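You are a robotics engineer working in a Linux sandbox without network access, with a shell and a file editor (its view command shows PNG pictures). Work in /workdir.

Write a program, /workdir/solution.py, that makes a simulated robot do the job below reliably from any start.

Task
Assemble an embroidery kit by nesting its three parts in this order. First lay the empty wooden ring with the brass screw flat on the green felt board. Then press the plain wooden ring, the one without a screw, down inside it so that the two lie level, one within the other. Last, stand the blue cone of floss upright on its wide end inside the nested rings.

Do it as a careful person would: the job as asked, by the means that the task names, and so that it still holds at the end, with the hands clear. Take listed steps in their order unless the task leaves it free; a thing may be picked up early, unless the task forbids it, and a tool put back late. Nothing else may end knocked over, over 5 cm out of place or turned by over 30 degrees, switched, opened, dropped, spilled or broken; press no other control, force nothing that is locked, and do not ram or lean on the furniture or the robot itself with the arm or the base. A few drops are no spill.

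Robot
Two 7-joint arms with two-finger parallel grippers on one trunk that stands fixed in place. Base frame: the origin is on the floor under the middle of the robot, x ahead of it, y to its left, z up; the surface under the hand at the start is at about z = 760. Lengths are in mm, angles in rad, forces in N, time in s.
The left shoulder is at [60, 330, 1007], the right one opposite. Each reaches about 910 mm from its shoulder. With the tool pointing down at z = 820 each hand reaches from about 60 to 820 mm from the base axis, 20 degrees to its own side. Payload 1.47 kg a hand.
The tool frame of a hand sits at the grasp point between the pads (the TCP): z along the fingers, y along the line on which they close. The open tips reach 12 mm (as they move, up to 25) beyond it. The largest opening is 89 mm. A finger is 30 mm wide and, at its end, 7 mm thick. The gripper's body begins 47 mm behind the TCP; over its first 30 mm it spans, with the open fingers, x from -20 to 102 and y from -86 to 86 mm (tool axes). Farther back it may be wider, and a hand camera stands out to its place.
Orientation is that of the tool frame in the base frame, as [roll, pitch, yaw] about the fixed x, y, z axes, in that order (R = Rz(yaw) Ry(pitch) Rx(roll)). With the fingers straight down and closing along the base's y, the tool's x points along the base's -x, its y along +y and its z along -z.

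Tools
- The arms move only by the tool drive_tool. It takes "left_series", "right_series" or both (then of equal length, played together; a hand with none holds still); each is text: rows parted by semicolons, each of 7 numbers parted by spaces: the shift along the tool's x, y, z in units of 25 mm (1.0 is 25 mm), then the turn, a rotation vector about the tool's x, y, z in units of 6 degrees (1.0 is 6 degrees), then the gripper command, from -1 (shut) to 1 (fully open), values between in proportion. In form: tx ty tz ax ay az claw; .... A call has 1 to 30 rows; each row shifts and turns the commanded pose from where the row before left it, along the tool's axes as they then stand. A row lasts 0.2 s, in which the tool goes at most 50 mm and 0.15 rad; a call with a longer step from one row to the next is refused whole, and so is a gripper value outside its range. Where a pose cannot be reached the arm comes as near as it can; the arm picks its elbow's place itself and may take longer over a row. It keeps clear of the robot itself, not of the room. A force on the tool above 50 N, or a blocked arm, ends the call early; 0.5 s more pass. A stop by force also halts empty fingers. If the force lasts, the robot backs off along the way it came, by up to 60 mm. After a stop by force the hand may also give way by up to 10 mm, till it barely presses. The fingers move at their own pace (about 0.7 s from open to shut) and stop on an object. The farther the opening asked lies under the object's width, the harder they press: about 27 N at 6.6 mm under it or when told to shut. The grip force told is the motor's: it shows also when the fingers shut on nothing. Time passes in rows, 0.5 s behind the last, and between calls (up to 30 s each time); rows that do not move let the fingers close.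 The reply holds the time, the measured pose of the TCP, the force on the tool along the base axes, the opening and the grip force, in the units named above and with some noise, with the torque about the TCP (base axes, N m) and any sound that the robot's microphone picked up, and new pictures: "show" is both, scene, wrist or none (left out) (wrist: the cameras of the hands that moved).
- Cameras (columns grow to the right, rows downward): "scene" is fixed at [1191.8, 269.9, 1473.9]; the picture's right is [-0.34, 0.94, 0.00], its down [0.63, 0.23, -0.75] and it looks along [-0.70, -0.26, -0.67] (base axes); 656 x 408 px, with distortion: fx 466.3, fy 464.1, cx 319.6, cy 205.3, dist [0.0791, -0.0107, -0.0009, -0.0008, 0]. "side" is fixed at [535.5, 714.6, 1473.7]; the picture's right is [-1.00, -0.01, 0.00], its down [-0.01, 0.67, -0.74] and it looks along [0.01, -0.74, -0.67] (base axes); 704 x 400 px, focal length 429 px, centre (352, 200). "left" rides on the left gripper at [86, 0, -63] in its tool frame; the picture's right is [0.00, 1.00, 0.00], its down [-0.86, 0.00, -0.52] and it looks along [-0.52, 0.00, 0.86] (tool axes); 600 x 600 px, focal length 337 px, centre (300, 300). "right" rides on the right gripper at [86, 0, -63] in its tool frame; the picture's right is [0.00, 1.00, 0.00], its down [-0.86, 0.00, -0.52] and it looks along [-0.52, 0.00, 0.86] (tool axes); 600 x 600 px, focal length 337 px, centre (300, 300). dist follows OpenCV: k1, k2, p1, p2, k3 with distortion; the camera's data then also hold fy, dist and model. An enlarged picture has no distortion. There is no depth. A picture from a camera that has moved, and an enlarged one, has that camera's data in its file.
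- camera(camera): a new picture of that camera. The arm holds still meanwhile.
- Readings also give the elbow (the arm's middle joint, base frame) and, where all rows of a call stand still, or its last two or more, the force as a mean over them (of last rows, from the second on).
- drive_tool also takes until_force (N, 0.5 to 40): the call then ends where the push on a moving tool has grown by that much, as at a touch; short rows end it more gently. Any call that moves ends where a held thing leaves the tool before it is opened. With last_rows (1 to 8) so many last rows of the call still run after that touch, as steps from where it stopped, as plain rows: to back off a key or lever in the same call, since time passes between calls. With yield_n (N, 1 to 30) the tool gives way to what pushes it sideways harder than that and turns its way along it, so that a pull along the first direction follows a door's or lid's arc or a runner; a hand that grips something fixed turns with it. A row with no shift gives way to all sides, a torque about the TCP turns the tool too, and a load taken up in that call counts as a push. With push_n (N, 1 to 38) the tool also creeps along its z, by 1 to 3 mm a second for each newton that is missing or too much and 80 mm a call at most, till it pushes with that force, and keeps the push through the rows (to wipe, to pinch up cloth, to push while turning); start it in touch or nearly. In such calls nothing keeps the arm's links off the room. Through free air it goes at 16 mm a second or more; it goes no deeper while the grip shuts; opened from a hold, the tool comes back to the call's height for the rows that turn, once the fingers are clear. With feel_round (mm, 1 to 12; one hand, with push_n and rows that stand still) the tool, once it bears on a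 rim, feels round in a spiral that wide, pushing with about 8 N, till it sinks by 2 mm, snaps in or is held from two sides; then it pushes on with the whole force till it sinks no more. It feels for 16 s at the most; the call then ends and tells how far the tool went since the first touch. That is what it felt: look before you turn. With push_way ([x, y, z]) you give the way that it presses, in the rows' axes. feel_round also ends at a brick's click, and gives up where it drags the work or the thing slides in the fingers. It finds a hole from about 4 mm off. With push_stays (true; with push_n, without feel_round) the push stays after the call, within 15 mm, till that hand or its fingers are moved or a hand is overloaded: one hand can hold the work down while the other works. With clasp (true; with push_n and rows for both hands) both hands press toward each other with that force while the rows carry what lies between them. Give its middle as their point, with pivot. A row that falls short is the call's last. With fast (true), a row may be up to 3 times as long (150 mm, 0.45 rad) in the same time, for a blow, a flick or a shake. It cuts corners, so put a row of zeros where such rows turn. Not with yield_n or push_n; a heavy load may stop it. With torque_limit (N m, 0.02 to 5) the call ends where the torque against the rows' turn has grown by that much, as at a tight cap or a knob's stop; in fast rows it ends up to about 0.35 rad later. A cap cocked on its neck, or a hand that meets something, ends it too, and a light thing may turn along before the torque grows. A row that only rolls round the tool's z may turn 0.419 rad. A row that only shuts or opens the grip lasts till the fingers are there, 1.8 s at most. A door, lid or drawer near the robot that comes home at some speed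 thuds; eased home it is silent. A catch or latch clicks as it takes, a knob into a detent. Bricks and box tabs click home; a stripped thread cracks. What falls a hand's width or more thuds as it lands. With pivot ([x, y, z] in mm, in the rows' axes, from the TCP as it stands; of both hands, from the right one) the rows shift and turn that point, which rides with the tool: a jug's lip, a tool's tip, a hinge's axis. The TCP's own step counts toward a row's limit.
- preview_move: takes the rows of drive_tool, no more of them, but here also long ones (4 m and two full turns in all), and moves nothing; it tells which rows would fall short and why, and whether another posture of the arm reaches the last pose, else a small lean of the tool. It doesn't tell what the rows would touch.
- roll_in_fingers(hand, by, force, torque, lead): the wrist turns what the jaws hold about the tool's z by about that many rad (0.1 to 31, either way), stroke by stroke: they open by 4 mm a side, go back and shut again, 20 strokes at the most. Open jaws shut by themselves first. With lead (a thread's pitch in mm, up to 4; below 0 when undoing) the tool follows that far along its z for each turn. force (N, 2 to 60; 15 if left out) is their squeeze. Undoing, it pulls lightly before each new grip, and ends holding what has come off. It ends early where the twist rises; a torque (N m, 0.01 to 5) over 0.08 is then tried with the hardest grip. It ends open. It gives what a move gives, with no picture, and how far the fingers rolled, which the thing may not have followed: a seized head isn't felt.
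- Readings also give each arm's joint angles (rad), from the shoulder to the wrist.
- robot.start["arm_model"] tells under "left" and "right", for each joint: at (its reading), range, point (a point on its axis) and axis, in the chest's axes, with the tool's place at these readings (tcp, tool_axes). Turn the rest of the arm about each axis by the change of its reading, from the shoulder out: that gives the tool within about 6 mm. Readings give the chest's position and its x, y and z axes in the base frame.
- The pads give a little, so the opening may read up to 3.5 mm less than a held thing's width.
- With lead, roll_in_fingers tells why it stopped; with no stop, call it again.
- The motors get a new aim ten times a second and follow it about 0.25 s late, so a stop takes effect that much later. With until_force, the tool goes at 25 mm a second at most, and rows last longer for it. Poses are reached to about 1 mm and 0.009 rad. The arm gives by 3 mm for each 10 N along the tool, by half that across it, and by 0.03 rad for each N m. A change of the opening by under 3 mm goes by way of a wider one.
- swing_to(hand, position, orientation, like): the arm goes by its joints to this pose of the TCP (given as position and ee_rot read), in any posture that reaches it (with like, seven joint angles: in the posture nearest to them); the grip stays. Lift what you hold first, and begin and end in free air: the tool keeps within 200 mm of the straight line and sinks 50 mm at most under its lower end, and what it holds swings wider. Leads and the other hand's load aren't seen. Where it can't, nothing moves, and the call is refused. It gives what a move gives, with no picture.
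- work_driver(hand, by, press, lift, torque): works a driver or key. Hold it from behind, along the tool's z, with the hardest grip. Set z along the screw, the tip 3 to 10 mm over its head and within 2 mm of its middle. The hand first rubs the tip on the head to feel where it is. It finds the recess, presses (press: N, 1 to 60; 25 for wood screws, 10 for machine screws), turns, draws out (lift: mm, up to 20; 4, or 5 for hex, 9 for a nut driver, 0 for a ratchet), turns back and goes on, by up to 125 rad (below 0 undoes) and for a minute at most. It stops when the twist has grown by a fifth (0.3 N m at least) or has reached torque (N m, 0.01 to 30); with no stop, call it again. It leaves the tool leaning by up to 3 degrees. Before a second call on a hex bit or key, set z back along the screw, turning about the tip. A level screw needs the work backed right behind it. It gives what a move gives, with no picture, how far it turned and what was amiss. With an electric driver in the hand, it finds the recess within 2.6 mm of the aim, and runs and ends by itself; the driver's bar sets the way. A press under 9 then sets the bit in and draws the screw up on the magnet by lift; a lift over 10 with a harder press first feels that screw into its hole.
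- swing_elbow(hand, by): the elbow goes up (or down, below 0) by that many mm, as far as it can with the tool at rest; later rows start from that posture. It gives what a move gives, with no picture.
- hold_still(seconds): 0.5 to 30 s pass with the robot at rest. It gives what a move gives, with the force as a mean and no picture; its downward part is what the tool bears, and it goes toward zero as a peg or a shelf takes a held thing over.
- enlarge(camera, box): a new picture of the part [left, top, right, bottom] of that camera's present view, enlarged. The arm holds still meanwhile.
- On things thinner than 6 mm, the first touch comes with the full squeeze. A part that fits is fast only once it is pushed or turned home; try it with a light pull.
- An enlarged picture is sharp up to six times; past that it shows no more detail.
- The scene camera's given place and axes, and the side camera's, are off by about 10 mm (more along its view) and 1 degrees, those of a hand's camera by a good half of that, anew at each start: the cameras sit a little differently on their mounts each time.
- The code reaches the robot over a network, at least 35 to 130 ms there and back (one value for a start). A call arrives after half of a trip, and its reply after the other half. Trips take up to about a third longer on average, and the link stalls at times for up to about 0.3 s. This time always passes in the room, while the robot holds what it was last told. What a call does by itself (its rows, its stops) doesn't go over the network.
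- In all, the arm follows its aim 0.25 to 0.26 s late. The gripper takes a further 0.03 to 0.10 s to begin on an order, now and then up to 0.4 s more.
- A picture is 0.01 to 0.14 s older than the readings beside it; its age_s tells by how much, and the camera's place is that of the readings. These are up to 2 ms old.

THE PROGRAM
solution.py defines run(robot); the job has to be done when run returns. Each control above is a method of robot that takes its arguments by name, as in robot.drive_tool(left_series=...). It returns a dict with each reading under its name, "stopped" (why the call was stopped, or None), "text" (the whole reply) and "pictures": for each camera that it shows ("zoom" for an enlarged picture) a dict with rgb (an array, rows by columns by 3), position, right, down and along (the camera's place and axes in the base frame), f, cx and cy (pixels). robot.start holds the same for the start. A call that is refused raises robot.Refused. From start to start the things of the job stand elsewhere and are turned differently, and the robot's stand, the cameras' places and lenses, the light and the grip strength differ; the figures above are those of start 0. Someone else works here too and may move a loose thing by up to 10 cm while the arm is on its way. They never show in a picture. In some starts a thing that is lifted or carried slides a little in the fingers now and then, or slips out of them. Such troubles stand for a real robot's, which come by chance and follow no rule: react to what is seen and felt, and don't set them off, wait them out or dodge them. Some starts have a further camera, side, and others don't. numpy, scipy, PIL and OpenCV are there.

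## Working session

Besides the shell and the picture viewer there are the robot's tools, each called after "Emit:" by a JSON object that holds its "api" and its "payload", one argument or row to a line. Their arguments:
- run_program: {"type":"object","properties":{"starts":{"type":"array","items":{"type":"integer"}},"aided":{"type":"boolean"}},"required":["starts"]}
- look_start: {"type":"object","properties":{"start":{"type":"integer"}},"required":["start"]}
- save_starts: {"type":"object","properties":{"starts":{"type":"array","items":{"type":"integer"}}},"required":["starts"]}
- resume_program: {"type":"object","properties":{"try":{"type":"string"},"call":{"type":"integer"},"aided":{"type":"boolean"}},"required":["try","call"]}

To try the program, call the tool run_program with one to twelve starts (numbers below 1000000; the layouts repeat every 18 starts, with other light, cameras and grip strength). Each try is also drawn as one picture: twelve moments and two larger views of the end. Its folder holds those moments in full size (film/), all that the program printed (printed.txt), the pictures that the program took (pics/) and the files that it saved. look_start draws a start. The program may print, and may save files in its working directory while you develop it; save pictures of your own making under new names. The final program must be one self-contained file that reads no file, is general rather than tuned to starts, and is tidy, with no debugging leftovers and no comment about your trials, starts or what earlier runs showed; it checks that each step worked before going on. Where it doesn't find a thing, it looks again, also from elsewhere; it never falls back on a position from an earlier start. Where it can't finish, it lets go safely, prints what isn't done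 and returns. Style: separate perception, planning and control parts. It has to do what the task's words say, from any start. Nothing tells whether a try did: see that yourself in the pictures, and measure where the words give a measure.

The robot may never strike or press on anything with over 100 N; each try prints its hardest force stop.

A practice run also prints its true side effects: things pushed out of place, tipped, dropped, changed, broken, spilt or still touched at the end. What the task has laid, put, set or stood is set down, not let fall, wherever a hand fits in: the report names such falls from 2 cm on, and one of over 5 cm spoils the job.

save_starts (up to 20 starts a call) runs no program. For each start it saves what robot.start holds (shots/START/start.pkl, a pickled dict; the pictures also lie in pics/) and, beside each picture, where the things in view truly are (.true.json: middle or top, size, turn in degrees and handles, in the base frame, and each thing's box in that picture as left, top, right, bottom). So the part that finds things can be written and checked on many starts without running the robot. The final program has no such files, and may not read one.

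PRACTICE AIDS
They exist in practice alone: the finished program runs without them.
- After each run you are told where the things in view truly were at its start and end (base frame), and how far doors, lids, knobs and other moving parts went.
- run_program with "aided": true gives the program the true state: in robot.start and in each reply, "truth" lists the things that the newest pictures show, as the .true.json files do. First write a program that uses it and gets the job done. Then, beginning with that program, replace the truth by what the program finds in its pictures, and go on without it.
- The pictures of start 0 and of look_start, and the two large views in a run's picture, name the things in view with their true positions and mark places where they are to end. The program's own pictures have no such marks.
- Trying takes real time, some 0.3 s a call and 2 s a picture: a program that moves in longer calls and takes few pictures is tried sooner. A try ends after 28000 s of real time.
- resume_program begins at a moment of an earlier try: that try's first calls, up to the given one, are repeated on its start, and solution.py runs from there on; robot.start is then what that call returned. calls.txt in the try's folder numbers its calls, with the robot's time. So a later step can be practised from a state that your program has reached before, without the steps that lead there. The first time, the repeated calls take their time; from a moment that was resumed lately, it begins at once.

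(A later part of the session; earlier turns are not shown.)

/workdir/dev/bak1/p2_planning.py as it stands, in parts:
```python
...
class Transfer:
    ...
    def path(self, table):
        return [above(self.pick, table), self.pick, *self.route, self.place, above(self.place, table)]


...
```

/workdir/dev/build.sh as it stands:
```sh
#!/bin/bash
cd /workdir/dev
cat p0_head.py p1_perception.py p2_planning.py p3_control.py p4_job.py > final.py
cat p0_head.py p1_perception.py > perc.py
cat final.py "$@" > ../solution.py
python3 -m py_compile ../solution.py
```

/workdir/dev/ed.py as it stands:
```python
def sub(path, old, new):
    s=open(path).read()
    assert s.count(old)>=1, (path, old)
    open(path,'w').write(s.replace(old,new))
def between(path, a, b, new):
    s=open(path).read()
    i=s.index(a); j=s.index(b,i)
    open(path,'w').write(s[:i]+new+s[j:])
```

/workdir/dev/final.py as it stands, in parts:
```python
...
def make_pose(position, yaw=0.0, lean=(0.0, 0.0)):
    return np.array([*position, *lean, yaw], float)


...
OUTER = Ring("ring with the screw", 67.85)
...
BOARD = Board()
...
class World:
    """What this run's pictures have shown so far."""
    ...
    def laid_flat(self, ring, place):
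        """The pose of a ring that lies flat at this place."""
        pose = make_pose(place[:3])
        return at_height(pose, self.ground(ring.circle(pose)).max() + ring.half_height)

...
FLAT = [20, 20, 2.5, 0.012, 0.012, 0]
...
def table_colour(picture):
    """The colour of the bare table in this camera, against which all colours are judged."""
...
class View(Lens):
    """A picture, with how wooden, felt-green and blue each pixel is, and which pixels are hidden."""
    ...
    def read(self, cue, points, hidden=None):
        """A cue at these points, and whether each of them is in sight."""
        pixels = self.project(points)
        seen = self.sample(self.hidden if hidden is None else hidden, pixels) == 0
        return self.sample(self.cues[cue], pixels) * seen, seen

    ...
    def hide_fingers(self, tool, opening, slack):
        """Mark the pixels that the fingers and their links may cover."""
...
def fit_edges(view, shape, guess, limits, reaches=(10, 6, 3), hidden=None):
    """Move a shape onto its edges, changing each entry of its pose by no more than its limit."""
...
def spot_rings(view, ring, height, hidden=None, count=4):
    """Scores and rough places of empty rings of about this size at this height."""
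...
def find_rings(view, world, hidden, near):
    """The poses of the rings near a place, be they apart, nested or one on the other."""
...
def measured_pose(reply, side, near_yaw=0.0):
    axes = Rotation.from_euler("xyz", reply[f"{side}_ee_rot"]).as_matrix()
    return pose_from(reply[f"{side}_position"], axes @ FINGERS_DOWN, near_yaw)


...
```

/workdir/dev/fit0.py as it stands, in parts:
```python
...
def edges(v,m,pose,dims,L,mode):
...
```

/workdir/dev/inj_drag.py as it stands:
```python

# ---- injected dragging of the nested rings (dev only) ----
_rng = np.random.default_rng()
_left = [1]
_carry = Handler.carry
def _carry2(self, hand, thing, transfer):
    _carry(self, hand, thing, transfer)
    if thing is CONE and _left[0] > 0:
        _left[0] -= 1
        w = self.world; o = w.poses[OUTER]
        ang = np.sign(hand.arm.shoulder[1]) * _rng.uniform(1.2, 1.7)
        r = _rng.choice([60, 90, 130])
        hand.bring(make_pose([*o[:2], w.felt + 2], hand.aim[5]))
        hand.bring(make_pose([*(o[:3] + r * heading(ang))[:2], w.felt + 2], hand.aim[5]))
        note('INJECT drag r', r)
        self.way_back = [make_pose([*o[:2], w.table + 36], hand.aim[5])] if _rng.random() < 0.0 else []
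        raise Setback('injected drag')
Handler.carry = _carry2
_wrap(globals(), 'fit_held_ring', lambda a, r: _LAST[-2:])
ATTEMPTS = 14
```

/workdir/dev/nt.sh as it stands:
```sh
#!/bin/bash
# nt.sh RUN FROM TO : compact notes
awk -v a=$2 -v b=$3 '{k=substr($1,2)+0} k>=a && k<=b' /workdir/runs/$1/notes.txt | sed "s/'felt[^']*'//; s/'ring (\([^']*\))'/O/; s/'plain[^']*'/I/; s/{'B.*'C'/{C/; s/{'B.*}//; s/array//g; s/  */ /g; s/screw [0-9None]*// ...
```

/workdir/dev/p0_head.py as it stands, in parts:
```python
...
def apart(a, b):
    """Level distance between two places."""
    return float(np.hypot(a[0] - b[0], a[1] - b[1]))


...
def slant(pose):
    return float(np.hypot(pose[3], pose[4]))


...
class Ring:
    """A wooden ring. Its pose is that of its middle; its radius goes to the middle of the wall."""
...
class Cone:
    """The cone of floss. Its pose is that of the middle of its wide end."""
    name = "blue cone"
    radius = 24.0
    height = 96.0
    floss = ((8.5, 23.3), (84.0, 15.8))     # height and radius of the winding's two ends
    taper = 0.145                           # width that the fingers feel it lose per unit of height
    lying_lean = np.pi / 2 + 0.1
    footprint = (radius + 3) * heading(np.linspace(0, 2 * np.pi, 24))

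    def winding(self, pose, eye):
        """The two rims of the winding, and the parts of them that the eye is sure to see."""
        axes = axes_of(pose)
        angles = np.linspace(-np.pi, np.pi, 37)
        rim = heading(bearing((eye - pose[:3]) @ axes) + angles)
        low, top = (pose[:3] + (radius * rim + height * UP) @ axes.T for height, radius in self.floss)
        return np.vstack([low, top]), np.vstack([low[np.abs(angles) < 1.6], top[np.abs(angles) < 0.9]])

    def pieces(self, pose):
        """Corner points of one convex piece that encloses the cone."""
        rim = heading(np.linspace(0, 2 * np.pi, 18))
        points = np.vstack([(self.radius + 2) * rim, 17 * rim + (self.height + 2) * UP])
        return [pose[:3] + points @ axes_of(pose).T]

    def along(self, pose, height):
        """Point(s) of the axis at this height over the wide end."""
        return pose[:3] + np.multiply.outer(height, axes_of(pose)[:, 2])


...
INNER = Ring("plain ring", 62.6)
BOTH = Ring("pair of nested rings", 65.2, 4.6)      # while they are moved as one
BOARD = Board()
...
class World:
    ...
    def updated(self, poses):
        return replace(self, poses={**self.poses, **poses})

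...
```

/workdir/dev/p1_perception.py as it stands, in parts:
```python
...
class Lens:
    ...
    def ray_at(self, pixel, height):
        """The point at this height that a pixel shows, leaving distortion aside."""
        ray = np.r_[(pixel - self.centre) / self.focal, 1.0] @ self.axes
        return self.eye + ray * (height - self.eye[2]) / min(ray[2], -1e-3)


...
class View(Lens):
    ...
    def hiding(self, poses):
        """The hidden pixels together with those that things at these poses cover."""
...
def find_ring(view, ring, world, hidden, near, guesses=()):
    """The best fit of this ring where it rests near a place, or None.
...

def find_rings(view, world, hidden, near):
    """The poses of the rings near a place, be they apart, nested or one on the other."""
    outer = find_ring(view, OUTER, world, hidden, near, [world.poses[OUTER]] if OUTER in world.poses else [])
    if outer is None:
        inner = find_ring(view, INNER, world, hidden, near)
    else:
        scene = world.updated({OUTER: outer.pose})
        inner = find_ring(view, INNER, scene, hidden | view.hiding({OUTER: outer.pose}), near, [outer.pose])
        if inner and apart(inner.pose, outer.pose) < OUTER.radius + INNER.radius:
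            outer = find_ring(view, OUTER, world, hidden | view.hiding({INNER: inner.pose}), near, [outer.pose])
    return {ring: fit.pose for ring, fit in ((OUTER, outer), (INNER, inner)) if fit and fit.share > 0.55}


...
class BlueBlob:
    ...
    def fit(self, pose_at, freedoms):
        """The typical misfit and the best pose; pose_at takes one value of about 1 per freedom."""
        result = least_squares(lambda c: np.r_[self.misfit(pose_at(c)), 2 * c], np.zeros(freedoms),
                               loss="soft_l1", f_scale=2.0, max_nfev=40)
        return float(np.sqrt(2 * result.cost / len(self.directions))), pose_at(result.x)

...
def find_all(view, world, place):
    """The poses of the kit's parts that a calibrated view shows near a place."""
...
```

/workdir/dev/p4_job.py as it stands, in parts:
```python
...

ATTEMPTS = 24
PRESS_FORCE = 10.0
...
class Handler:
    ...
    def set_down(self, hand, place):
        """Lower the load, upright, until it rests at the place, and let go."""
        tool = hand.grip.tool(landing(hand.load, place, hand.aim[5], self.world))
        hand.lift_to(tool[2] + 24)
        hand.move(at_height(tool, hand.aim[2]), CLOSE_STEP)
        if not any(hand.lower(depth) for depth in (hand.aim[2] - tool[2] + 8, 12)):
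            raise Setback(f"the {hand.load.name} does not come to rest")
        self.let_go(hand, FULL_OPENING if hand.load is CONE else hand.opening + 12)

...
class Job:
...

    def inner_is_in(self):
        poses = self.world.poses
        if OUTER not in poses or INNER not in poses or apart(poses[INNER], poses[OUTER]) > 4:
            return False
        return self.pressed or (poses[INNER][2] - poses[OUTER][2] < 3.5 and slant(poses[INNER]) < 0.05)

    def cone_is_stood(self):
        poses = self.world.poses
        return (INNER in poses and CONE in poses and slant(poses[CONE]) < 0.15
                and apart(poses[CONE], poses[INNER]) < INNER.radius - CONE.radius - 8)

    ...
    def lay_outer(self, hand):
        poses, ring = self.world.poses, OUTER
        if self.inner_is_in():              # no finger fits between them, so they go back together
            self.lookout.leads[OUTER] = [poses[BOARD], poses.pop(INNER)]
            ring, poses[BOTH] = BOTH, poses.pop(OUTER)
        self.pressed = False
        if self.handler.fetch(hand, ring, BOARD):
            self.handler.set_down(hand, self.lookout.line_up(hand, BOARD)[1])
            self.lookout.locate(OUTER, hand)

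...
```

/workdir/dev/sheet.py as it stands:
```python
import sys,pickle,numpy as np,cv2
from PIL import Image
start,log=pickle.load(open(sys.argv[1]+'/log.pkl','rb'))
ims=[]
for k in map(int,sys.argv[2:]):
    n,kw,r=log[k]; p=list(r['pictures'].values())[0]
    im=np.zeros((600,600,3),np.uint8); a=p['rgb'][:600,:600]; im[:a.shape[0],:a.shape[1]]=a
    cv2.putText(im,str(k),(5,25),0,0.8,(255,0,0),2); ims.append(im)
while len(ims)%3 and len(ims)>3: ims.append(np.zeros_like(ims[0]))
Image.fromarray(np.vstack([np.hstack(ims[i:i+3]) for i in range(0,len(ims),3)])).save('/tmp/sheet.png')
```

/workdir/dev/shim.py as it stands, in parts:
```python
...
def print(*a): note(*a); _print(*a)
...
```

Emit:
{"api": "run_program", "payload": {
  "starts": [11,4,13],
  "aided": true
}}

```text
start 11: the program ran to its end; ended at 537 s after 271 calls; force stops 0; side effects: none; picture: runs/017_start11/film.png
truly, at the start (base frame, mm): outer hoop ring middle [505.0, 375.0, 765.0], turned -58.0 degrees; felt bead board middle [451.0, -38.0, 764.0], turned 85.0 degrees; inner hoop ring middle [469.0, -331.0, 765.0], turned 44.0 degrees; outer ring top [482.0, 402.0, 760.0], turned -58.0 degrees; floss cone middle [701.0, 394.0, 808.0], turned 61.0 degrees; outer ring half middle [459.0, 438.0, 765.0], turned to 0.0 degrees (shut 0.0, open 3.0); outer ring screw middle [549.0, 436.0, 765.0], turned to 0.0 degrees (shut 0.0, open 2880.0); practice hoop middle [690.0, -248.0, 765.0], turned -70.0 degrees; linen cloth middle [736.0, 184.0, 764.0]; tiger embroidery hoop middle [764.0, 151.0, 767.0], turned -90.0 degrees; linen square middle [730.0, 645.0, 773.0]; wool pressing mat middle [725.0, 650.0, 766.0], turned -89.0 degrees
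truly, at the end (base frame, mm): outer hoop ring middle [484.0, 27.0, 774.0], turned -59.0 degrees; felt bead board middle [451.0, -38.0, 764.0], turned 85.0 degrees; inner hoop ring middle [462.0, 56.0, 772.0], turned 44.0 degrees; outer ring top [462.0, 54.0, 767.0], turned -59.0 degrees; floss cone middle [416.0, -189.0, 808.0], turned 66.0 degrees; winder crank middle [634.0, -630.0, 823.0], turned to 0.0 degrees (shut 0.0, open 360.0); winder chuck middle [665.0, -530.0, 806.0], turned to 0.0 degrees (shut 0.0, open 360.0); floss cone middle [665.0, -420.0, 824.0], turned -90.0 degrees
truly, parts that move: outer ring half turns from 0 (shut) to 3 (open) degrees: 0 at the start, 0 to 0 on the way, 0 at the end; outer ring screw turns from 0 (shut) to 2880 (open) degrees: 0 at the start, 0 to 0 on the way, 0 at the end; winder crank turns from 0 (shut) to 360 (open) degrees: 0 at the start, 0 to 0 on the way, 0 at the end; winder chuck turns from 0 (shut) to 360 (open) degrees: 0 at the start, 0 to 0 on the way, 0 at the end; practice hoop screw turns from -360 (shut) to 0 (open) degrees: 0 at the start, 0 to 0 on the way, 0 at the end; hoop thumb screw turns from -360 (shut) to 360 (open) degrees: -0 at the start, -0 to -0 on the way, -0 at the end
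Setback: injected drag
Setback: the ring with the screw cannot be brought to its place
Setback: the ring with the screw cannot be brought to its place
Setback: the ring with the screw cannot be brought to its place
Setback: the ring with the screw cannot be brought to its place
Setback: the ring with the screw cannot be brought to its place
Setback: the ring with the screw cannot be brought to its place
Setback: the ring with the screw cannot be brought to its place
Setback: the ring with the screw cannot be brought to its place
Setback: the ring with the screw cannot be brought to its place
Not done: lay the ring with the screw on the board; put the plain ring inside it; press the plain ring level; stand the cone inside the rings

start 4: the program ran to its end; ended at 419 s after 220 calls; force stops 0; side effects: none; picture: runs/017_start4/film.png
truly, at the start (base frame, mm): outer hoop ring middle [531.0, 279.0, 765.0], turned 50.0 degrees; felt bead board middle [480.0, -46.0, 764.0], turned 44.0 degrees; inner hoop ring middle [474.0, -358.0, 765.0], turned -29.0 degrees; outer ring top [512.0, 249.0, 760.0], turned 50.0 degrees; floss cone middle [700.0, 445.0, 808.0], turned 102.0 degrees; outer ring screw middle [459.0, 302.0, 765.0], turned to 0.0 degrees (shut 0.0, open 2880.0); outer ring half middle [485.0, 215.0, 765.0], turned to 0.0 degrees (shut 0.0, open 3.0); practice hoop middle [740.0, -248.0, 765.0], turned -70.0 degrees
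truly, at the end (base frame, mm): outer hoop ring middle [519.0, -93.0, 773.0], turned 49.0 degrees; felt bead board middle [500.0, -124.0, 764.0], turned 45.0 degrees; inner hoop ring middle [499.0, -122.0, 773.0], turned -22.0 degrees; outer ring top [500.0, -122.0, 768.0], turned 49.0 degrees; floss cone middle [500.0, -125.0, 816.0], turned 99.0 degrees; winder crank middle [684.0, -630.0, 823.0], turned to 0.0 degrees (shut 0.0, open 360.0)
truly, parts that move: outer ring screw turns from 0 (shut) to 2880 (open) degrees: 0 at the start, 0 to 0 on the way, 0 at the end; outer ring half turns from 0 (shut) to 3 (open) degrees: 0 at the start, 0 to 0 on the way, 0 at the end; winder crank turns from 0 (shut) to 360 (open) degrees: 0 at the start, 0 to 0 on the way, 0 at the end; practice hoop screw turns from -360 (shut) to 0 (open) degrees: 0 at the start, 0 to 0 on the way, 0 at the end; hoop thumb screw turns from -360 (shut) to 360 (open) degrees: -0 at the start, -0 to -0 on the way, -0 at the end; winder chuck turns from 0 (shut) to 360 (open) degrees: 0 at the start, 0 to 0 on the way, 0 at the end
Setback: injected drag
The kit is assembled.

start 13: the program ran to its end; ended at 587 s after 314 calls; force stops 0; side effects: none; picture: runs/017_start13/film.png
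truly, at the start (base frame, mm): outer hoop ring middle [577.0, 394.0, 765.0], turned 66.0 degrees; felt bead board middle [523.0, 87.0, 764.0], turned 50.0 degrees; inner hoop ring middle [496.0, -158.0, 765.0], turned -34.0 degrees; outer ring top [567.0, 360.0, 760.0], turned 66.0 degrees; floss cone middle [774.0, 432.0, 808.0], turned -31.0 degrees; outer ring screw middle [502.0, 397.0, 765.0], turned to 0.0 degrees (shut 0.0, open 2880.0); outer ring half middle [549.0, 320.0, 765.0], turned to 0.0 degrees (shut 0.0, open 3.0)
truly, at the end (base frame, mm): outer hoop ring middle [524.0, 124.0, 773.0], turned 82.0 degrees; felt bead board middle [523.0, 87.0, 764.0], turned 50.0 degrees; inner hoop ring middle [523.0, 88.0, 773.0], turned -45.0 degrees; outer ring top [523.0, 89.0, 768.0], turned 82.0 degrees; floss cone middle [493.0, -85.0, 808.0], turned -38.0 degrees
truly, parts that move: outer ring screw turns from 0 (shut) to 2880 (open) degrees: 0 at the start, 0 to 0 on the way, 0 at the end; outer ring half turns from 0 (shut) to 3 (open) degrees: 0 at the start, 0 to 0 on the way, 0 at the end; hoop thumb screw turns from -360 (shut) to 360 (open) degrees: -0 at the start, -0 to -0 on the way, -0 at the end; practice hoop screw turns from -360 (shut) to 0 (open) degrees: 0 at the start, 0 to 0 on the way, 0 at the end
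Setback: the plain ring has left the fingers
Setback: the right hand did not arrive: stopped in row 1 (right hand): the held thing left the tool; the commanded pose is now the measured one
Setback: the plain ring has left the fingers
Setback: the plain ring has left the fingers
Setback: the plain ring has left the fingers
Setback: injected drag
Setback: the blue cone does not come to rest
Setback: the blue cone does not come to rest
Not done: stand the cone inside the rings
```

```bash
cd /workdir; k=$(grep INJECT runs/017_start13/notes.txt | sed 's/\[\([0-9]*\)\].*/\1/'); dev/nt.sh 017_start13 $((k-10)) 400 | cut -c1-175; echo; k=$(grep INJECT runs/017_start11/notes.txt | sed 's/\[\([0-9]*\)\].*/\1/'); awk -v a=$k '{k=substr($1,2)+0} k>=a && k<=a+62' runs/017_start11/notes.txt | grep -v "plan.*None" | sed "s/'felt[^']*'//; s/array//g; s/  */ /g" | cut -c1-250
```

```text
[191] lower left False [773.7 433.1 824.1] tips 811.6
[192] open_to left 41.4
[194] check_grip (774.1 433.9 795.1 s0.003) off [-28.32 1.24 -59.31] axis [ 0.43 -0. 0.9 ] gap 41.4
[200] INJECT drag r 90
[200] Setback: injected drag
[201] lower left True [543. 175.5 832.4] tips 808.8
[206] survey felt [, 'blue (544.1 174.6 767.9 s0.000)', O, I]  {C: [543, 175, 816]}
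[209] survey blue [, 'blue (543.0 174.7 767.9 s0.000)', O, I]  {C: [543, 175, 816]}
[212] survey ring [, 'blue (543.3 174.0 767.9 s0.000)', O, I]  {C: [543, 175, 816]}
[212] plan left pair of nested rings None
[216] plan left blue cone (([543.34, 174.03, 831.9 , 0. , -0.3 , -0.87]), 4, ([496. , -92. , 823.9 , -0. , -0.3 , -0.85]))
[220] lower left False [542.2 179.9 830.7] tips 818.2
[221] open_to left 41.2
[223] check_grip (544.5 175.6 794.7 s0.044) off [-15.73 -0.04 -61.91] axis [0.26 0.01 0.97] gap 41.2
[229] lower left True [495.2 -91.6 825. ] tips 801.3
[234] survey ring [, O, I, 'blue (496.0 -91.8 758.4 s0.001)']  {C: [496, -93, 808]}
[237] survey ring [, O, I, 'blue (496.0 -91.8 758.4 s0.001)']  {C: [496, -93, 808]}
[238] plan left pair of nested rings (([473.36, 118.7 , 796.11, 0. , 0. , -1.25]), 2, ([464.27, 61.61, 795.25, -0. , -0. , -1.15]))
[243] lower left False [474. 121.2 794.2] tips 769.0
[244] open_to left 10.1
[246] fit_held_ring (175, 215) (84, 116)
[246] check_grip (536.8 140.8 801.4 s0.019) off [ 0.13 66.53 -22.7 ] axis [-0.02 0. 1. ] gap 10.1
[249] fit_held_ring (84, 116) (95, 116)
[249] check_grip (524.0 86.0 801.1 s0.010) off [ 0.43 66.04 -22.14] axis [-0.02 0. 1. ] gap 10.1
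[249] line_up held (524.0 86.0 801.1 s0.010) goal (524.4 87.9 760.4 s0.007) (58, 58) {C: [496, -93, 808]}
[251] lower left True [464.5 62.1 794.4] tips 769.4
[256] survey ring [, 'blue (496.5 -92.3 759.9 s0.000)']  {C: [496, -93, 808]}
[259] survey ring [, O, I, 'blue (496.5 -92.3 759.9 s0.000)']  {C: [496, -93, 808]}
[262] survey ring [, 'blue (496.1 -91.5 759.9 s0.000)', O, I]  {C: [496, -93, 808]}
[265] survey plain [, 'blue (496.3 -91.9 759.9 s0.000)', O, I]  {C: [496, -93, 808]}
[269] lower left True [577.1 123.1 802.2] tips 777.8
[272] lower left True [466.1 120. 802.5] tips 778.1
[275] lower left True [525.9 26.5 802.1] tips 777.7
[280] survey plain [, 'blue (496.5 -92.1 759.9 s0.000)', O, I]  {C: [496, -93, 808]}
[283] survey blue [, 'blue (497.0 -92.2 759.9 s0.000)', O, I]  {C: [496, -93, 808]}
[284] plan left blue cone (([497. , -92.22, 823.9 , 0. , -0.3 , -1.12]), 4, ([524.08, 89.64, 831.9 , -0. , -0.3 , -1.15]))
[288] lower left False [496.4 -90.6 824.7] tips 812.3
[289] open_to left 39.9
[291] check_grip (497.0 -90.5 738.4 s0.002) off [ -35.66 0.33 -118.16] axis [ 0.29 -0. 0.96] gap 31.4
[297] check_grip (524.1 90.6 796.4 s0.004) off [ -35.66 0.33 -118.16] axis [ 0.29 -0. 0.96] gap 31.4
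[297] line_up held (524.1 90.6 796.4 s0.004) goal (524.1 89.6 774.4 s0.004) (47, 110) {C: [519, 102, 869, 8]}
[299] lower left False [522.9 90.6 882.4] tips 857.9
[300] lower left False [523.4 90.4 870.2] tips 845.7
[300] Setback: the blue cone does not come to rest
[302] check_grip (523.5 89.6 762.4 s0.002) off [ -35.66 0.33 -118.16] axis [ 0.29 -0. 0.96] gap 31.4
[309] lower left False [497. -90.5 876.4] tips 851.8
[310] lower left False [496.1 -90.5 863.6] tips 839.0
[310] Setback: the blue cone does not come to rest
[311] lower left True [496.5 -91. 862.2] tips 837.6
[314] Not done: stand the cone inside the rings
[314] cpu 88

[113] INJECT drag r 130
[113] Setback: injected drag
[114] lower left True [470.2 91.3 826.3] tips 802.5
[120] survey felt [, 'blue (472.9 91.3 760.1 s0.000)', 'ring (463.6 52.7 772.1 s0.001)', 'plain(463.6 53.3 772.4 s0.001)'] screw 30 {'B': [451, -38, 764], 'I': [462, 56, 772, 6], 'O': [462, 54, 767], 'C': [471, 90, 808]}
[124] survey blue [, 'blue (470.5 89.3 760.1 s0.000)', 'ring (461.6 53.6 774.0 s0.013)', 'plain(461.8 56.8 774.4 s0.070)'] screw 34 {'B': [451, -38, 764], 'I': [462, 56, 772, 6], 'O': [462, 54, 767], 'C': [471, 90, 808]}
[127] survey ring [, 'blue (471.2 89.4 760.1 s0.000)', 'ring (461.6 54.2 772.6 s0.086)', 'plain(461.6 55.9 773.1 s0.082)'] screw 30 {'B': [451, -38, 764], 'I': [462, 56, 772, 6], 'O': [462, 54, 767], 'C': [471, 90, 808]}
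[131] plan left blue cone (([471.21, 89.41, 824.1 , 0. , -0.3 , -1.42]), 4, ([ 416. , -188. , 824.1 , -0. , -0.3 , -1.38]))
[135] lower left False [470.3 91.4 825.9] tips 813.4
[136] open_to left 40.0
[138] check_grip (469.6 90.3 791.4 s0.004) off [-19.66 -0.38 -64.96] axis [ 0.3 -0. 0.96] gap 40.0
[145] lower left True [ 416. -188.2 826.3] tips 802.5
[151] survey ring [, 'blue (416.4 -187.4 760.1 s0.000)', 'ring (463.5 53.1 772.3 s0.001)', 'plain(463.5 53.6 772.3 s0.001)'] screw 30 {'B': [451, -38, 764], 'I': [462, 56, 772, 6], 'O': [462, 54, 767], 'C': [416, -189, 808]}
[155] survey ring [, 'ring (461.5 54.5 774.3 s0.012)', 'plain(461.6 56.1 772.5 s0.100)', 'blue (416.4 -187.4 760.1 s0.000)'] screw 32 {'B': [451, -38, 764], 'I': [462, 56, 772, 6], 'O': [462, 54, 767], 'C': [416, -189, 808]}
[158] Setback: the ring with the screw cannot be brought to its place
[162] survey felt [, 'blue (416.0 -187.8 760.1 s0.000)', 'ring (461.5 54.5 774.3 s0.012)', 'plain(461.6 56.1 772.5 s0.100)'] screw 32 {'B': [451, -38, 764], 'I': [462, 56, 772, 6], 'O': [462, 54, 767], 'C': [416, -189, 808]}
[165] survey blue [, 'blue (417.4 -188.4 760.1 s0.000)', 'ring (461.5 54.5 774.3 s0.012)', 'plain(461.6 56.1 772.5 s0.100)'] screw 32 {'B': [451, -38, 764], 'I': [462, 56, 772, 6], 'O': [462, 54, 767], 'C': [416, -189, 808]}
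[169] survey ring [, 'ring (461.5 54.2 774.3 s0.012)', 'plain(461.7 55.8 772.5 s0.100)', 'blue (417.4 -188.4 760.1 s0.000)'] screw 34 {'B': [451, -38, 764], 'I': [462, 56, 772, 6], 'O': [462, 54, 767], 'C': [416, -189, 808]}
[172] Setback: the ring with the screw cannot be brought to its place
```

```bash
cd /workdir; awk '{k=substr($1,2)+0} k>=55 && k<=175' runs/017_start13/notes.txt | grep -vE "survey (felt|blue)|fit_held|solve" | sed "s/'felt[^']*'//; s/'blue[^']*'//; s/'ring (\([^']*\))'/O/; s/array//g; s/  */ /g; s/screw [0-9]*//; s/{'B.*'I'/{I/; s/, 'O'.*//" | cut -c1-150; python3 dev/sheet.py runs/017_start13 255 258 290
```

```text
[57] survey plain ['plain(496.4 -158.3 765.4 s0.007)', , O, ]  {I: [496, -158, 765]
[58] plan right plain ring (([ 434.14, -164.72, 790.68, 0. , 0. , -1.47]), 2, ([462.7 , 71.72, 798.25, -0. , -0.01, -1.31]))
[63] lower right False [ 434.8 -164. 790.7] tips 765.5
[64] open_to right 6.1
[65] Setback: the plain ring has left the fingers
[66] STOPPED stopped in row 1 (right hand): the held thing left the tool; the commanded pose is now the measured one
[66] Setback: the right hand did not arrive: stopped in row 1 (right hand): the held thing left the tool; the commanded pose is now the measured one
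[78] survey plain ['plain(492.1 -158.9 765.2 s0.004)', , , O]  {I: [492, -158, 765]
[79] plan right plain ring (([ 429.86, -165.43, 790.69, 0. , 0. , -1.47]), 2, ([460.83, 83.69, 798.25, 0. , -0. , -1.5 ]))
[84] lower right False [ 430.9 -165. 789.8] tips 764.6
[85] open_to right 6.0
[87] check_grip (492.8 -158.7 796.7 s0.044) off [ 0.14 62.22 -29.57] axis [-0. 0.04 1. ] gap 6.0
[89] STOPPED stopped in row 8 (right hand): the held thing left the tool; the commanded pose is now the measured one
[89] Setback: the plain ring has left the fingers
[100] survey plain [, O, 'plain(485.3 -134.3 765.9 s0.005)', ]  {I: [485, -135, 765]
[104] survey plain ['plain(485.0 -135.5 765.4 s0.005)', , O, ]  {I: [485, -135, 765]
[105] plan right plain ring (([ 423.12, -145.27, 790.79, 0. , 0. , -1.41]), 2, ([460.75, 83.8 , 798.25, 0. , -0. , -1.5 ]))
[110] lower right False [ 424.2 -145. 790.6] tips 765.4
[111] open_to right 5.8
[112] STOPPED stopped in row 7 (right hand): the held thing left the tool; the commanded pose is now the measured one
[112] Setback: the plain ring has left the fingers
[124] survey plain ['plain(494.8 -158.1 764.9 s0.005)', , , O]  {I: [494, -158, 765]
[125] plan right plain ring (([ 432.53, -164.57, 790.49, 0. , 0. , -1.47]), 2, ([460.35, 83.59, 798.25, 0. , -0. , -1.5 ]))
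[130] lower right False [ 433.2 -164.2 790.7] tips 765.5
[131] open_to right 5.8
[132] STOPPED stopped in row 7 (right hand): the held thing left the tool; the commanded pose is now the measured one
[132] Setback: the plain ring has left the fingers
[144] survey plain ['plain(499.8 -165.9 765.1 s0.006)', , , O]  {I: [499, -166, 765]
[145] plan right plain ring (([ 437.45, -171.2 , 790.83, 0. , 0. , -1.49]), 2, ([460.64, 83.73, 798.25, 0.01, -0. , -1.5 ]))
[150] lower right False [ 437.2 -171.4 790.5] tips 765.4
[151] open_to right 6.1
[153] check_grip (499.4 -166.0 800.2 s0.005) off [ -0.07 62.8 -26.08] axis [-0. 0. 1.] gap 6.1
[158] check_grip (522.5 87.2 807.9 s0.002) off [ 0.13 62.24 -25.51] axis [-0. 0. 1.] gap 6.1
[158] line_up held (522.5 87.2 807.9 s0.002) goal (523.0 87.1 773.0 s0.004) (206, 223) {I: [522, 87, 808]
[161] lower right True [460.8 83.1 802.9] tips 778.0
[161] try_insertion True outer (523.0 87.1 773.0 s0.004) held (522.9 87.3 777.5 s0.002)
[168] survey plain [, O, 'plain(521.6 87.8 774.7 s0.009)', ]  {I: [521, 87, 773]
[172] lower left True [575.7 121.9 802.4] tips 778.0
[175] lower left True [465.5 116.6 802.3] tips 777.9
```

View /tmp/sheet.png

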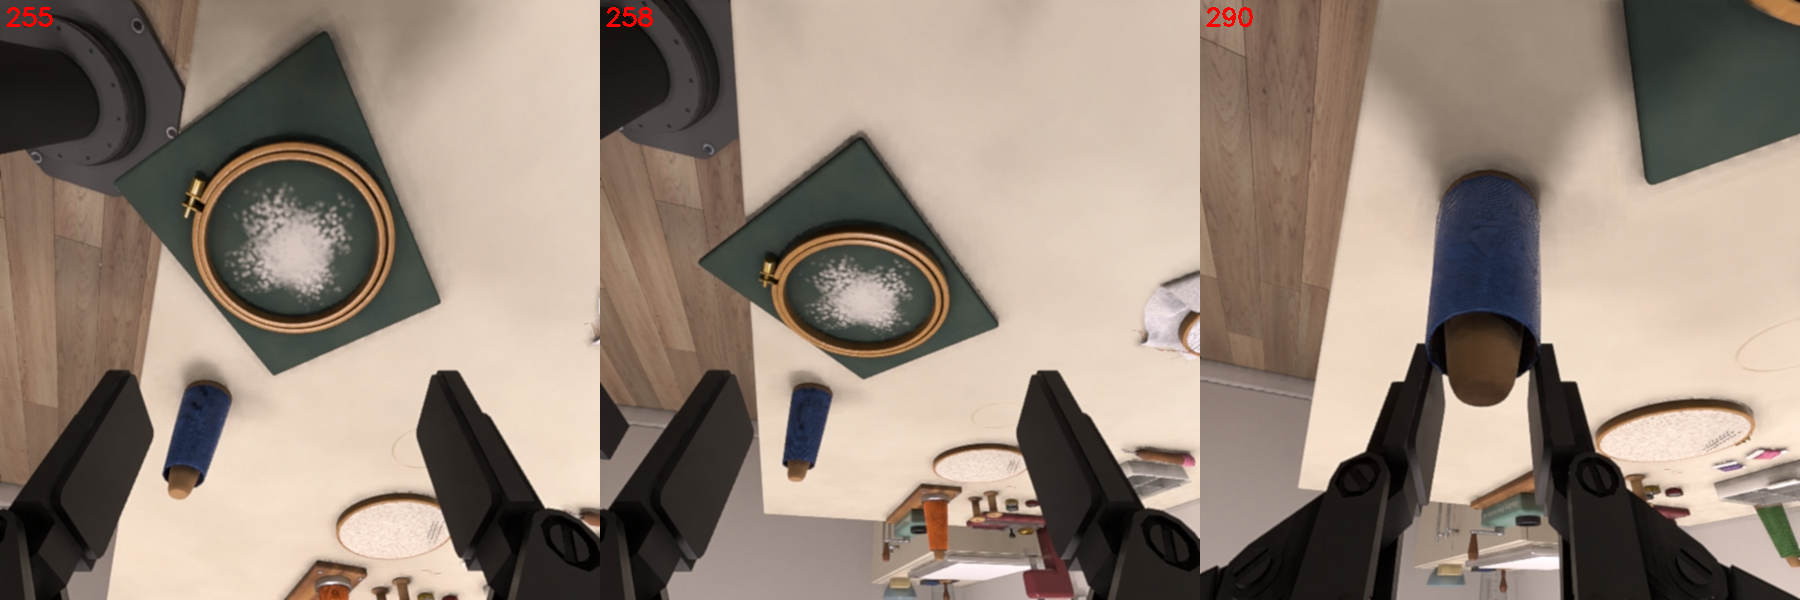

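```bash
cd /workdir; cat > dev/t_view.py <<'E'
import sys; sys.path.insert(0,'/workdir/dev')
import pickle, numpy as np, re
from final import *
np.set_printoptions(precision=2,suppress=True,linewidth=200)
def load(run):
    start,log=pickle.load(open(f'/workdir/runs/{run}/log.pkl','rb'))
    txt=open(f'/workdir/runs/{run}/notes.txt').read()
    mounts={}
    for k,a,b in re.findall(r'\[(\d+)\] solve_mount \[(.*?)\] \[(.*?)\]',txt):
        mounts[log[int(k)-1][1]['camera']]=np.r_[np.fromstring(a,sep=' '),np.radians(np.fromstring(b,sep=' '))]
    def view(k):
        side,p=list(log[k][2]['pictures'].items())[0]
        v=View(p,table_colour(start['pictures'][side]),mounts[side])
        d=next(r for n,kw,r in log[k::-1] if n=='drive_tool' and side+'_series' in kw)
        v.hide_fingers(measured_pose(d,side),d[side+'_finger_gap'],2.5); return v
    return view,log,txt
E
cat > /tmp/sh.py <<'E'
import sys; sys.path.insert(0,'/workdir/dev')
from t_view import *
view,log,txt=load('017_start13')
v=view(255); w=World(759.9,{BOARD:make_pose((523,87,759.9),0.86)})
for s,p in spot_rings(v,OUTER,w.table+10):
    f=fit_edges(v,OUTER,w.laid_flat(OUTER,p),FLAT)
    print(s,p,f.pose,f.matched,f.edges.looked_for)
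f=fit_edges(v,OUTER,w.laid_flat(OUTER,np.array([523,88,773.])),FLAT); print(f.pose,f.matched,f.edges.looked_for)
print(find_rings(v,w,v.hidden,np.array([523,88.])))
E
python3 /tmp/sh.py
```

```text
0.975996441353828 [522.   86.  769.9] [524.97  89.5  770.42   0.01  -0.01   0.  ] 89 288
0.4608501824890654 [ 770.  -240.   769.9] [ 775.35 -247.49  765.36   -0.01    0.01    0.  ] 89 207
0.27359025187294417 [ 778.  -230.   769.9] [ 775.47 -247.47  765.35   -0.01    0.01    0.  ] 86 207
0.25344954521787433 [520.   98.  769.9] [524.87  89.56 770.42   0.01  -0.01   0.  ] 92 288
[524.97  89.49 770.42   0.01  -0.01   0.  ] 88 288
{}
```

```bash
cd /workdir/dev; cat > /tmp/e.py <<'E'
import sys; sys.path.insert(0,'/workdir/dev')
from ed import *
between('p1_perception.py','def find_rings(','    if outer is None:','''def find_rings(view, world, hidden, near):
    """The poses of the rings near a place, be they apart, nested or one on the other."""
    known = [world.poses[OUTER]] if OUTER in world.poses else []
    fits = [find_ring(view, shape, world, hidden, near, known) for shape in (OUTER, BOTH)]
    outer = max(filter(None, fits), key=lambda fit: fit.share, default=None)
''')
sub('p0_head.py','taper = 0.145  ','taper = 0.2    ')
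sub('p0_head.py','''BOTH = Ring("pair of nested rings", 65.2, 4.6)      # while they are moved as one''','''BOTH = Ring("pair of nested rings", 65.2, 4.6)''')
sub('p4_job.py','tool[2] + 8, 12))','tool[2] + 8, 30))')
sub('p4_job.py','ATTEMPTS = 24','ATTEMPTS = 36')
sub('p4_job.py','''        if self.inner_is_in():              # no finger fits between them, so they go back together
            self.lookout.leads[OUTER] = [poses[BOARD], poses.pop(INNER)]
            ring, poses[BOTH] = BOTH, poses.pop(OUTER)
''','''        if self.rings_are_concentric():     # no finger fits between them, so they go back together
            ring, poses[BOTH] = BOTH, (poses.pop(OUTER) + poses.pop(INNER)) / 2
            self.lookout.leads[OUTER] = [poses[BOARD], poses[BOTH]]
''')
between('p4_job.py','    def inner_is_in(','    def cone_is_stood','''    def rings_are_concentric(self):
        poses = self.world.poses
        return OUTER in poses and INNER in poses and apart(poses[INNER], poses[OUTER]) < 4

    def inner_is_in(self):
        poses = self.world.poses
        return self.rings_are_concentric() and (
            self.pressed or (poses[INNER][2] - poses[OUTER][2] < 3.5 and slant(poses[INNER]) < 0.05))

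''')
E
python3 /tmp/e.py; ./build.sh shim.py inj_drag.py; cat > t_rings.py <<'E'
import sys,glob; sys.path.insert(0,'/workdir/dev')
from t_view import *
import importlib.util, final
def old_find(view, world, hidden, near):
    outer = find_ring(view, OUTER, world, hidden, near, [world.poses[OUTER]] if OUTER in world.poses else [])
    if outer is None:
        inner = find_ring(view, INNER, world, hidden, near)
    else:
        scene = world.updated({OUTER: outer.pose})
        inner = find_ring(view, INNER, scene, hidden | view.hiding({OUTER: outer.pose}), near, [outer.pose])
        if inner and apart(inner.pose, outer.pose) < OUTER.radius + INNER.radius:
            outer = find_ring(view, OUTER, world, hidden | view.hiding({INNER: inner.pose}), near, [outer.pose])
    return {ring: fit.pose for ring, fit in ((OUTER, outer), (INNER, inner)) if fit and fit.share > 0.55}
new_find=final.find_rings
N={'felt bead board':BOARD,'outer ring':OUTER,'inner hoop ring':INNER}
stat={'old':[0,0,0],'new':[0,0,0]}
for run in sys.argv[1:]:
    view,log,txt=load(run)
    table=float(re.search(r'board \[\s*\S+\s+\S+\s+(\S+)',txt).group(1))
    for k,what in re.findall(r'\[(\d+)\] survey (\w+)',txt):
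        k=int(k)-1
        if what=='blue' and k<150: pass
        try: v=view(k)
        except KeyError: continue
        tr={N[t['name']]:t for t in log[k][2].get('truth',[]) if t['name'] in N}
        near=v.ray_at(np.array([300,246.]),table)
        w=World(table)
        if BOARD in tr: w.poses[BOARD]=make_pose([*tr[BOARD]['centre'][:2],table],np.radians(tr[BOARD].get('yaw',tr[BOARD].get('turn',0))))
        res={}
        for name,f in (('old',old_find),('new',new_find)):
            final.find_rings=f
            found=find_all(v,w,near); out=[]
            for ring in (OUTER,INNER):
                t=tr.get(ring); c=None if t is None else np.array(t.get('top',t.get('centre')),float)
                if c is not None and ring is OUTER: c[2]+=5
                if ring in found and (c is None or apart(c,found[ring])>3.5 or abs(c[2]-found[ring][2])>3.2):
                    out.append(('BAD',ring.name[:5],found[ring][:3].round(),c)); stat[name][2]+=1
                elif ring not in found and c is not None and apart(c,near)<60: out.append(('MISS',ring.name[:5])); stat[name][1]+=1
                elif ring in found: stat[name][0]+=1
            res[name]=out
        if res['old'] or res['new']: print(run,k,res,flush=True)
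print(stat)
E
python3 - <<'E'
import pickle
s,l=pickle.load(open('/workdir/runs/017_start13/log.pkl','rb'))
print([t for t in l[255][2]['truth'] if 'board' in t['name']])
E
```

```text
[{'name': 'felt bead board', 'centre': [523.0, 87.0, 764.0], 'size': [160.0, 200.0, 8.0], 'yaw': 50.0, 'tilt': 0, 'foot_top_z': [760.0, 768.0]}]
```

```bash
cd /workdir/dev; export OMP_NUM_THREADS=1 OPENBLAS_NUM_THREADS=1; (python3 t_rings.py 017_start13 017_start11 012_start0 012_start2 012_start3 012_start4 014_start7 015_start10 > /tmp/a.txt 2>&1 &  python3 t_rings.py 017_start4 012_start12 012_start14 012_start15 012_start17 014_start16 014_start9 013_start5 013_start1 016_start4 > /tmp/b.txt 2>&1; wait); cat /tmp/a.txt /tmp/b.txt | sed 's/array//g; s/  */ /g' | cut -c1-220
```

```text
017_start13 255 {'old': [('MISS', 'ring '), ('MISS', 'plain')], 'new': []}
{'old': [172, 2, 0], 'new': [177, 0, 0]}
017_start4 106 {'old': [('MISS', 'ring '), ('MISS', 'plain')], 'new': []}
017_start4 218 {'old': [('MISS', 'ring '), ('MISS', 'plain')], 'new': []}
014_start9 134 {'old': [('BAD', 'plain', ([ 507., -115., 775.]), ([ 507., -115., 781.]))], 'new': [('BAD', 'plain', ([ 507., -115., 775.]), ([ 507., -115., 781.]))]}
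014_start9 137 {'old': [('BAD', 'plain', ([ 507., -115., 775.]), ([ 507., -115., 781.]))], 'new': [('BAD', 'plain', ([ 507., -115., 775.]), ([ 507., -115., 781.]))]}
{'old': [229, 4, 2], 'new': [233, 0, 2]}
```

```bash
cd /workdir; awk '{k=substr($1,2)+0} k>=125 && k<=160' runs/014_start9/notes.txt | sed "s/'felt[^']*'//; s/'blue[^']*'//; s/array//g; s/  */ /g; s/screw [0-9]*//; s/{'B.*'I'/{I/; s/, 'C'.*//" | cut -c1-190; python3 dev/sheet.py runs/014_start9 134 137
```

```text
[125] open_to right 5.9
[127] check_grip (511.5 -139.4 801.8 s0.007) off [ 0.47 60.82 -26.07] axis [-0.01 -0. 1. ] gap 5.9
[130] INJECT drop at r 5 [ 447.7 -111. 827.6 -0. 0.01 -1.67]
[131] Setback: injected drop
[135] survey felt [, 'ring (507.6 -111.9 773.2 s0.009)', 'plain(506.8 -115.2 775.3 s0.003)', ]  {I: [507, -115, 781, 7], 'O': [508, -112, 768]
[138] survey plain [, 'ring (507.6 -111.9 773.4 s0.010)', 'plain(506.7 -115.2 775.3 s0.002)', ]  {I: [507, -115, 781, 7], 'O': [508, -112, 768]
[142] lower right True [511. -50.6 802.6] tips 778.2
[145] lower right True [ 449.8 -142.8 802.4] tips 778.0
[148] lower right True [ 559. -151.3 802.3] tips 777.9
[153] survey plain [, 'ring (507.8 -111.7 773.3 s0.005)', 'plain(508.3 -111.6 773.8 s0.007)', ]  {I: [509, -112, 773], 'O': [508, -112, 768]
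[157] survey blue [, , 'ring (507.8 -111.7 773.3 s0.005)', 'plain(508.3 -111.6 773.8 s0.007)']  {I: [509, -112, 773], 'O': [508, -112, 768]
[158] preview left hand would fall short: row 7, 8, 9 (row 7: joint 1 at its end (1 is at the shoulder); short by 60.0 mm and 0.0 rad; another posture of the arm reaches the last pose)
[159] preview left hand would fall short: row 7, 8, 9 (row 7: joint 1 at its end (1 is at the shoulder); short by 23.0 mm and 0.0 rad; another posture of the arm reaches the last pose)
[160] preview left hand would fall short: row 7, 8, 9 (row 7: joint 1 at its end (1 is at the shoulder); short by 5.0 mm and 0.0 rad; another posture of the arm reaches the last pose)
```

View /tmp/sheet.png

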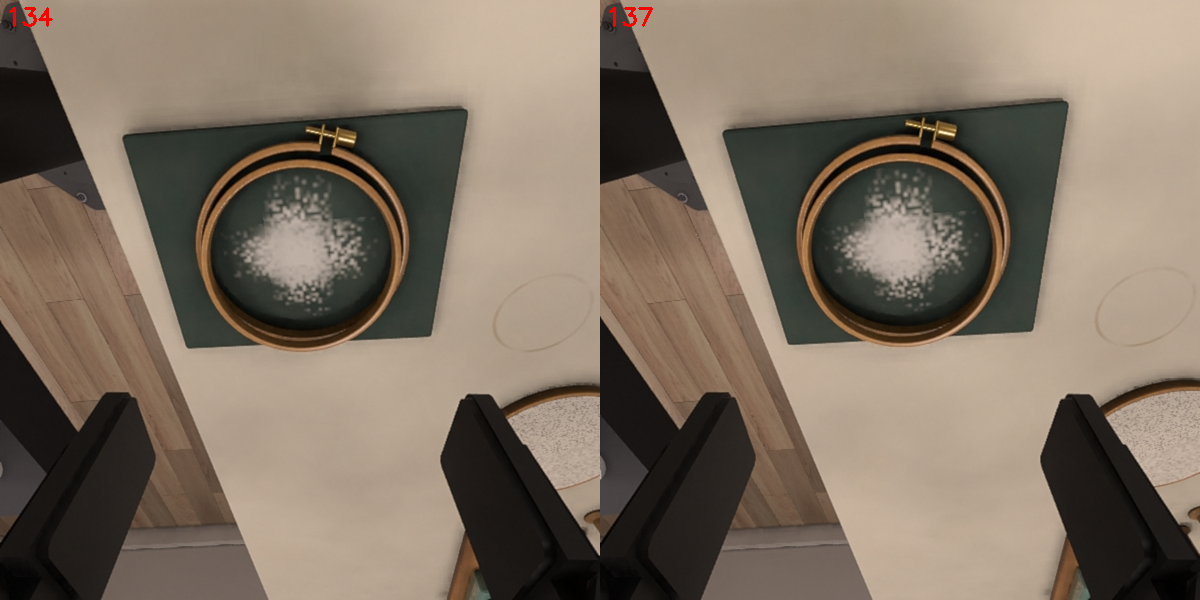

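```bash
cd /workdir/dev; sed -i 's/^ATTEMPTS = 14/ATTEMPTS = 22/; s/r = _rng.choice(\[60, 90, 130\])/r = _rng.choice([100, 130, 200])/' inj_drag.py; ./build.sh shim.py inj_drag.py
```

```text
(no output)
```

Emit:
{"api": "run_program", "payload": {
  "starts": [11,6],
  "aided": true
}}

```text
start 11: the program ran to its end; ended at 429 s after 216 calls; force stops 0; side effects: none; picture: runs/018_start11/film.png
truly, at the start (base frame, mm): outer hoop ring middle [505.0, 375.0, 765.0], turned -58.0 degrees; felt bead board middle [451.0, -38.0, 764.0], turned 85.0 degrees; inner hoop ring middle [469.0, -331.0, 765.0], turned 44.0 degrees; outer ring top [482.0, 402.0, 760.0], turned -58.0 degrees; floss cone middle [701.0, 394.0, 808.0], turned 61.0 degrees; outer ring half middle [459.0, 438.0, 765.0], turned to 0.0 degrees (shut 0.0, open 3.0); outer ring screw middle [549.0, 436.0, 765.0], turned to 0.0 degrees (shut 0.0, open 2880.0); practice hoop middle [690.0, -248.0, 765.0], turned -70.0 degrees; linen cloth middle [736.0, 184.0, 764.0]; tiger embroidery hoop middle [764.0, 151.0, 767.0], turned -90.0 degrees; linen square middle [730.0, 645.0, 773.0]; wool pressing mat middle [725.0, 650.0, 766.0], turned -89.0 degrees
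truly, at the end (base frame, mm): outer hoop ring middle [473.0, -65.0, 773.0], turned -60.0 degrees; felt bead board middle [451.0, -38.0, 764.0], turned 85.0 degrees; inner hoop ring middle [450.0, -37.0, 773.0], turned 41.0 degrees; outer ring top [451.0, -38.0, 768.0], turned -60.0 degrees; floss cone middle [452.0, -40.0, 816.0], turned 59.0 degrees; winder crank middle [634.0, -630.0, 823.0], turned to 0.0 degrees (shut 0.0, open 360.0); winder chuck middle [665.0, -530.0, 806.0], turned to 0.0 degrees (shut 0.0, open 360.0); floss cone middle [665.0, -420.0, 824.0], turned -90.0 degrees
truly, parts that move: outer ring half turns from 0 (shut) to 3 (open) degrees: 0 at the start, 0 to 0 on the way, 0 at the end; outer ring screw turns from 0 (shut) to 2880 (open) degrees: 0 at the start, 0 to 0 on the way, 0 at the end; winder crank turns from 0 (shut) to 360 (open) degrees: 0 at the start, 0 to 0 on the way, 0 at the end; winder chuck turns from 0 (shut) to 360 (open) degrees: 0 at the start, 0 to 0 on the way, 0 at the end; practice hoop screw turns from -360 (shut) to 0 (open) degrees: 0 at the start, 0 to 0 on the way, 0 at the end; hoop thumb screw turns from -360 (shut) to 360 (open) degrees: -0 at the start, -0 to -0 on the way, -0 at the end
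Setback: injected drag
The kit is assembled.

start 6: the program ran to its end; ended at 443 s after 230 calls; force stops 0; side effects: none; picture: runs/018_start6/film.png
truly, at the start (base frame, mm): outer hoop ring middle [625.0, 296.0, 765.0], turned 159.0 degrees; felt bead board middle [555.0, 32.0, 764.0], turned 89.0 degrees; inner hoop ring middle [483.0, -380.0, 765.0], turned -87.0 degrees; outer ring top [659.0, 288.0, 760.0], turned 159.0 degrees; floss cone middle [764.0, 331.0, 808.0], turned 169.0 degrees; outer ring screw middle [626.0, 220.0, 765.0], turned to 0.0 degrees (shut 0.0, open 2880.0); outer ring half middle [700.0, 272.0, 765.0], turned to 0.0 degrees (shut 0.0, open 3.0); practice hoop middle [790.0, -298.0, 765.0], turned -70.0 degrees
truly, at the end (base frame, mm): outer hoop ring middle [520.0, 40.0, 773.0], turned 160.0 degrees; felt bead board middle [555.0, 32.0, 764.0], turned 89.0 degrees; inner hoop ring middle [554.0, 32.0, 773.0], turned -86.0 degrees; outer ring top [555.0, 33.0, 768.0], turned 160.0 degrees; floss cone middle [556.0, 31.0, 816.0], turned 148.0 degrees
truly, parts that move: outer ring screw turns from 0 (shut) to 2880 (open) degrees: 0 at the start, 0 to 0 on the way, 0 at the end; outer ring half turns from 0 (shut) to 3 (open) degrees: 0 at the start, 0 to 0 on the way, 0 at the end; hoop thumb screw turns from -360 (shut) to 360 (open) degrees: -0 at the start, -0 to -0 on the way, -0 at the end; winder chuck turns from 0 (shut) to 360 (open) degrees: 0 at the start, 0 to 0 on the way, 0 at the end; winder crank turns from 0 (shut) to 360 (open) degrees: 0 at the start, 0 to 0 on the way, 0 at the end; practice hoop screw turns from -360 (shut) to 0 (open) degrees: 0 at the start, 0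 to 0 on the way, 0 at the end
Setback: the ring with the screw has left the fingers
Setback: injected drag
The kit is assembled.
```

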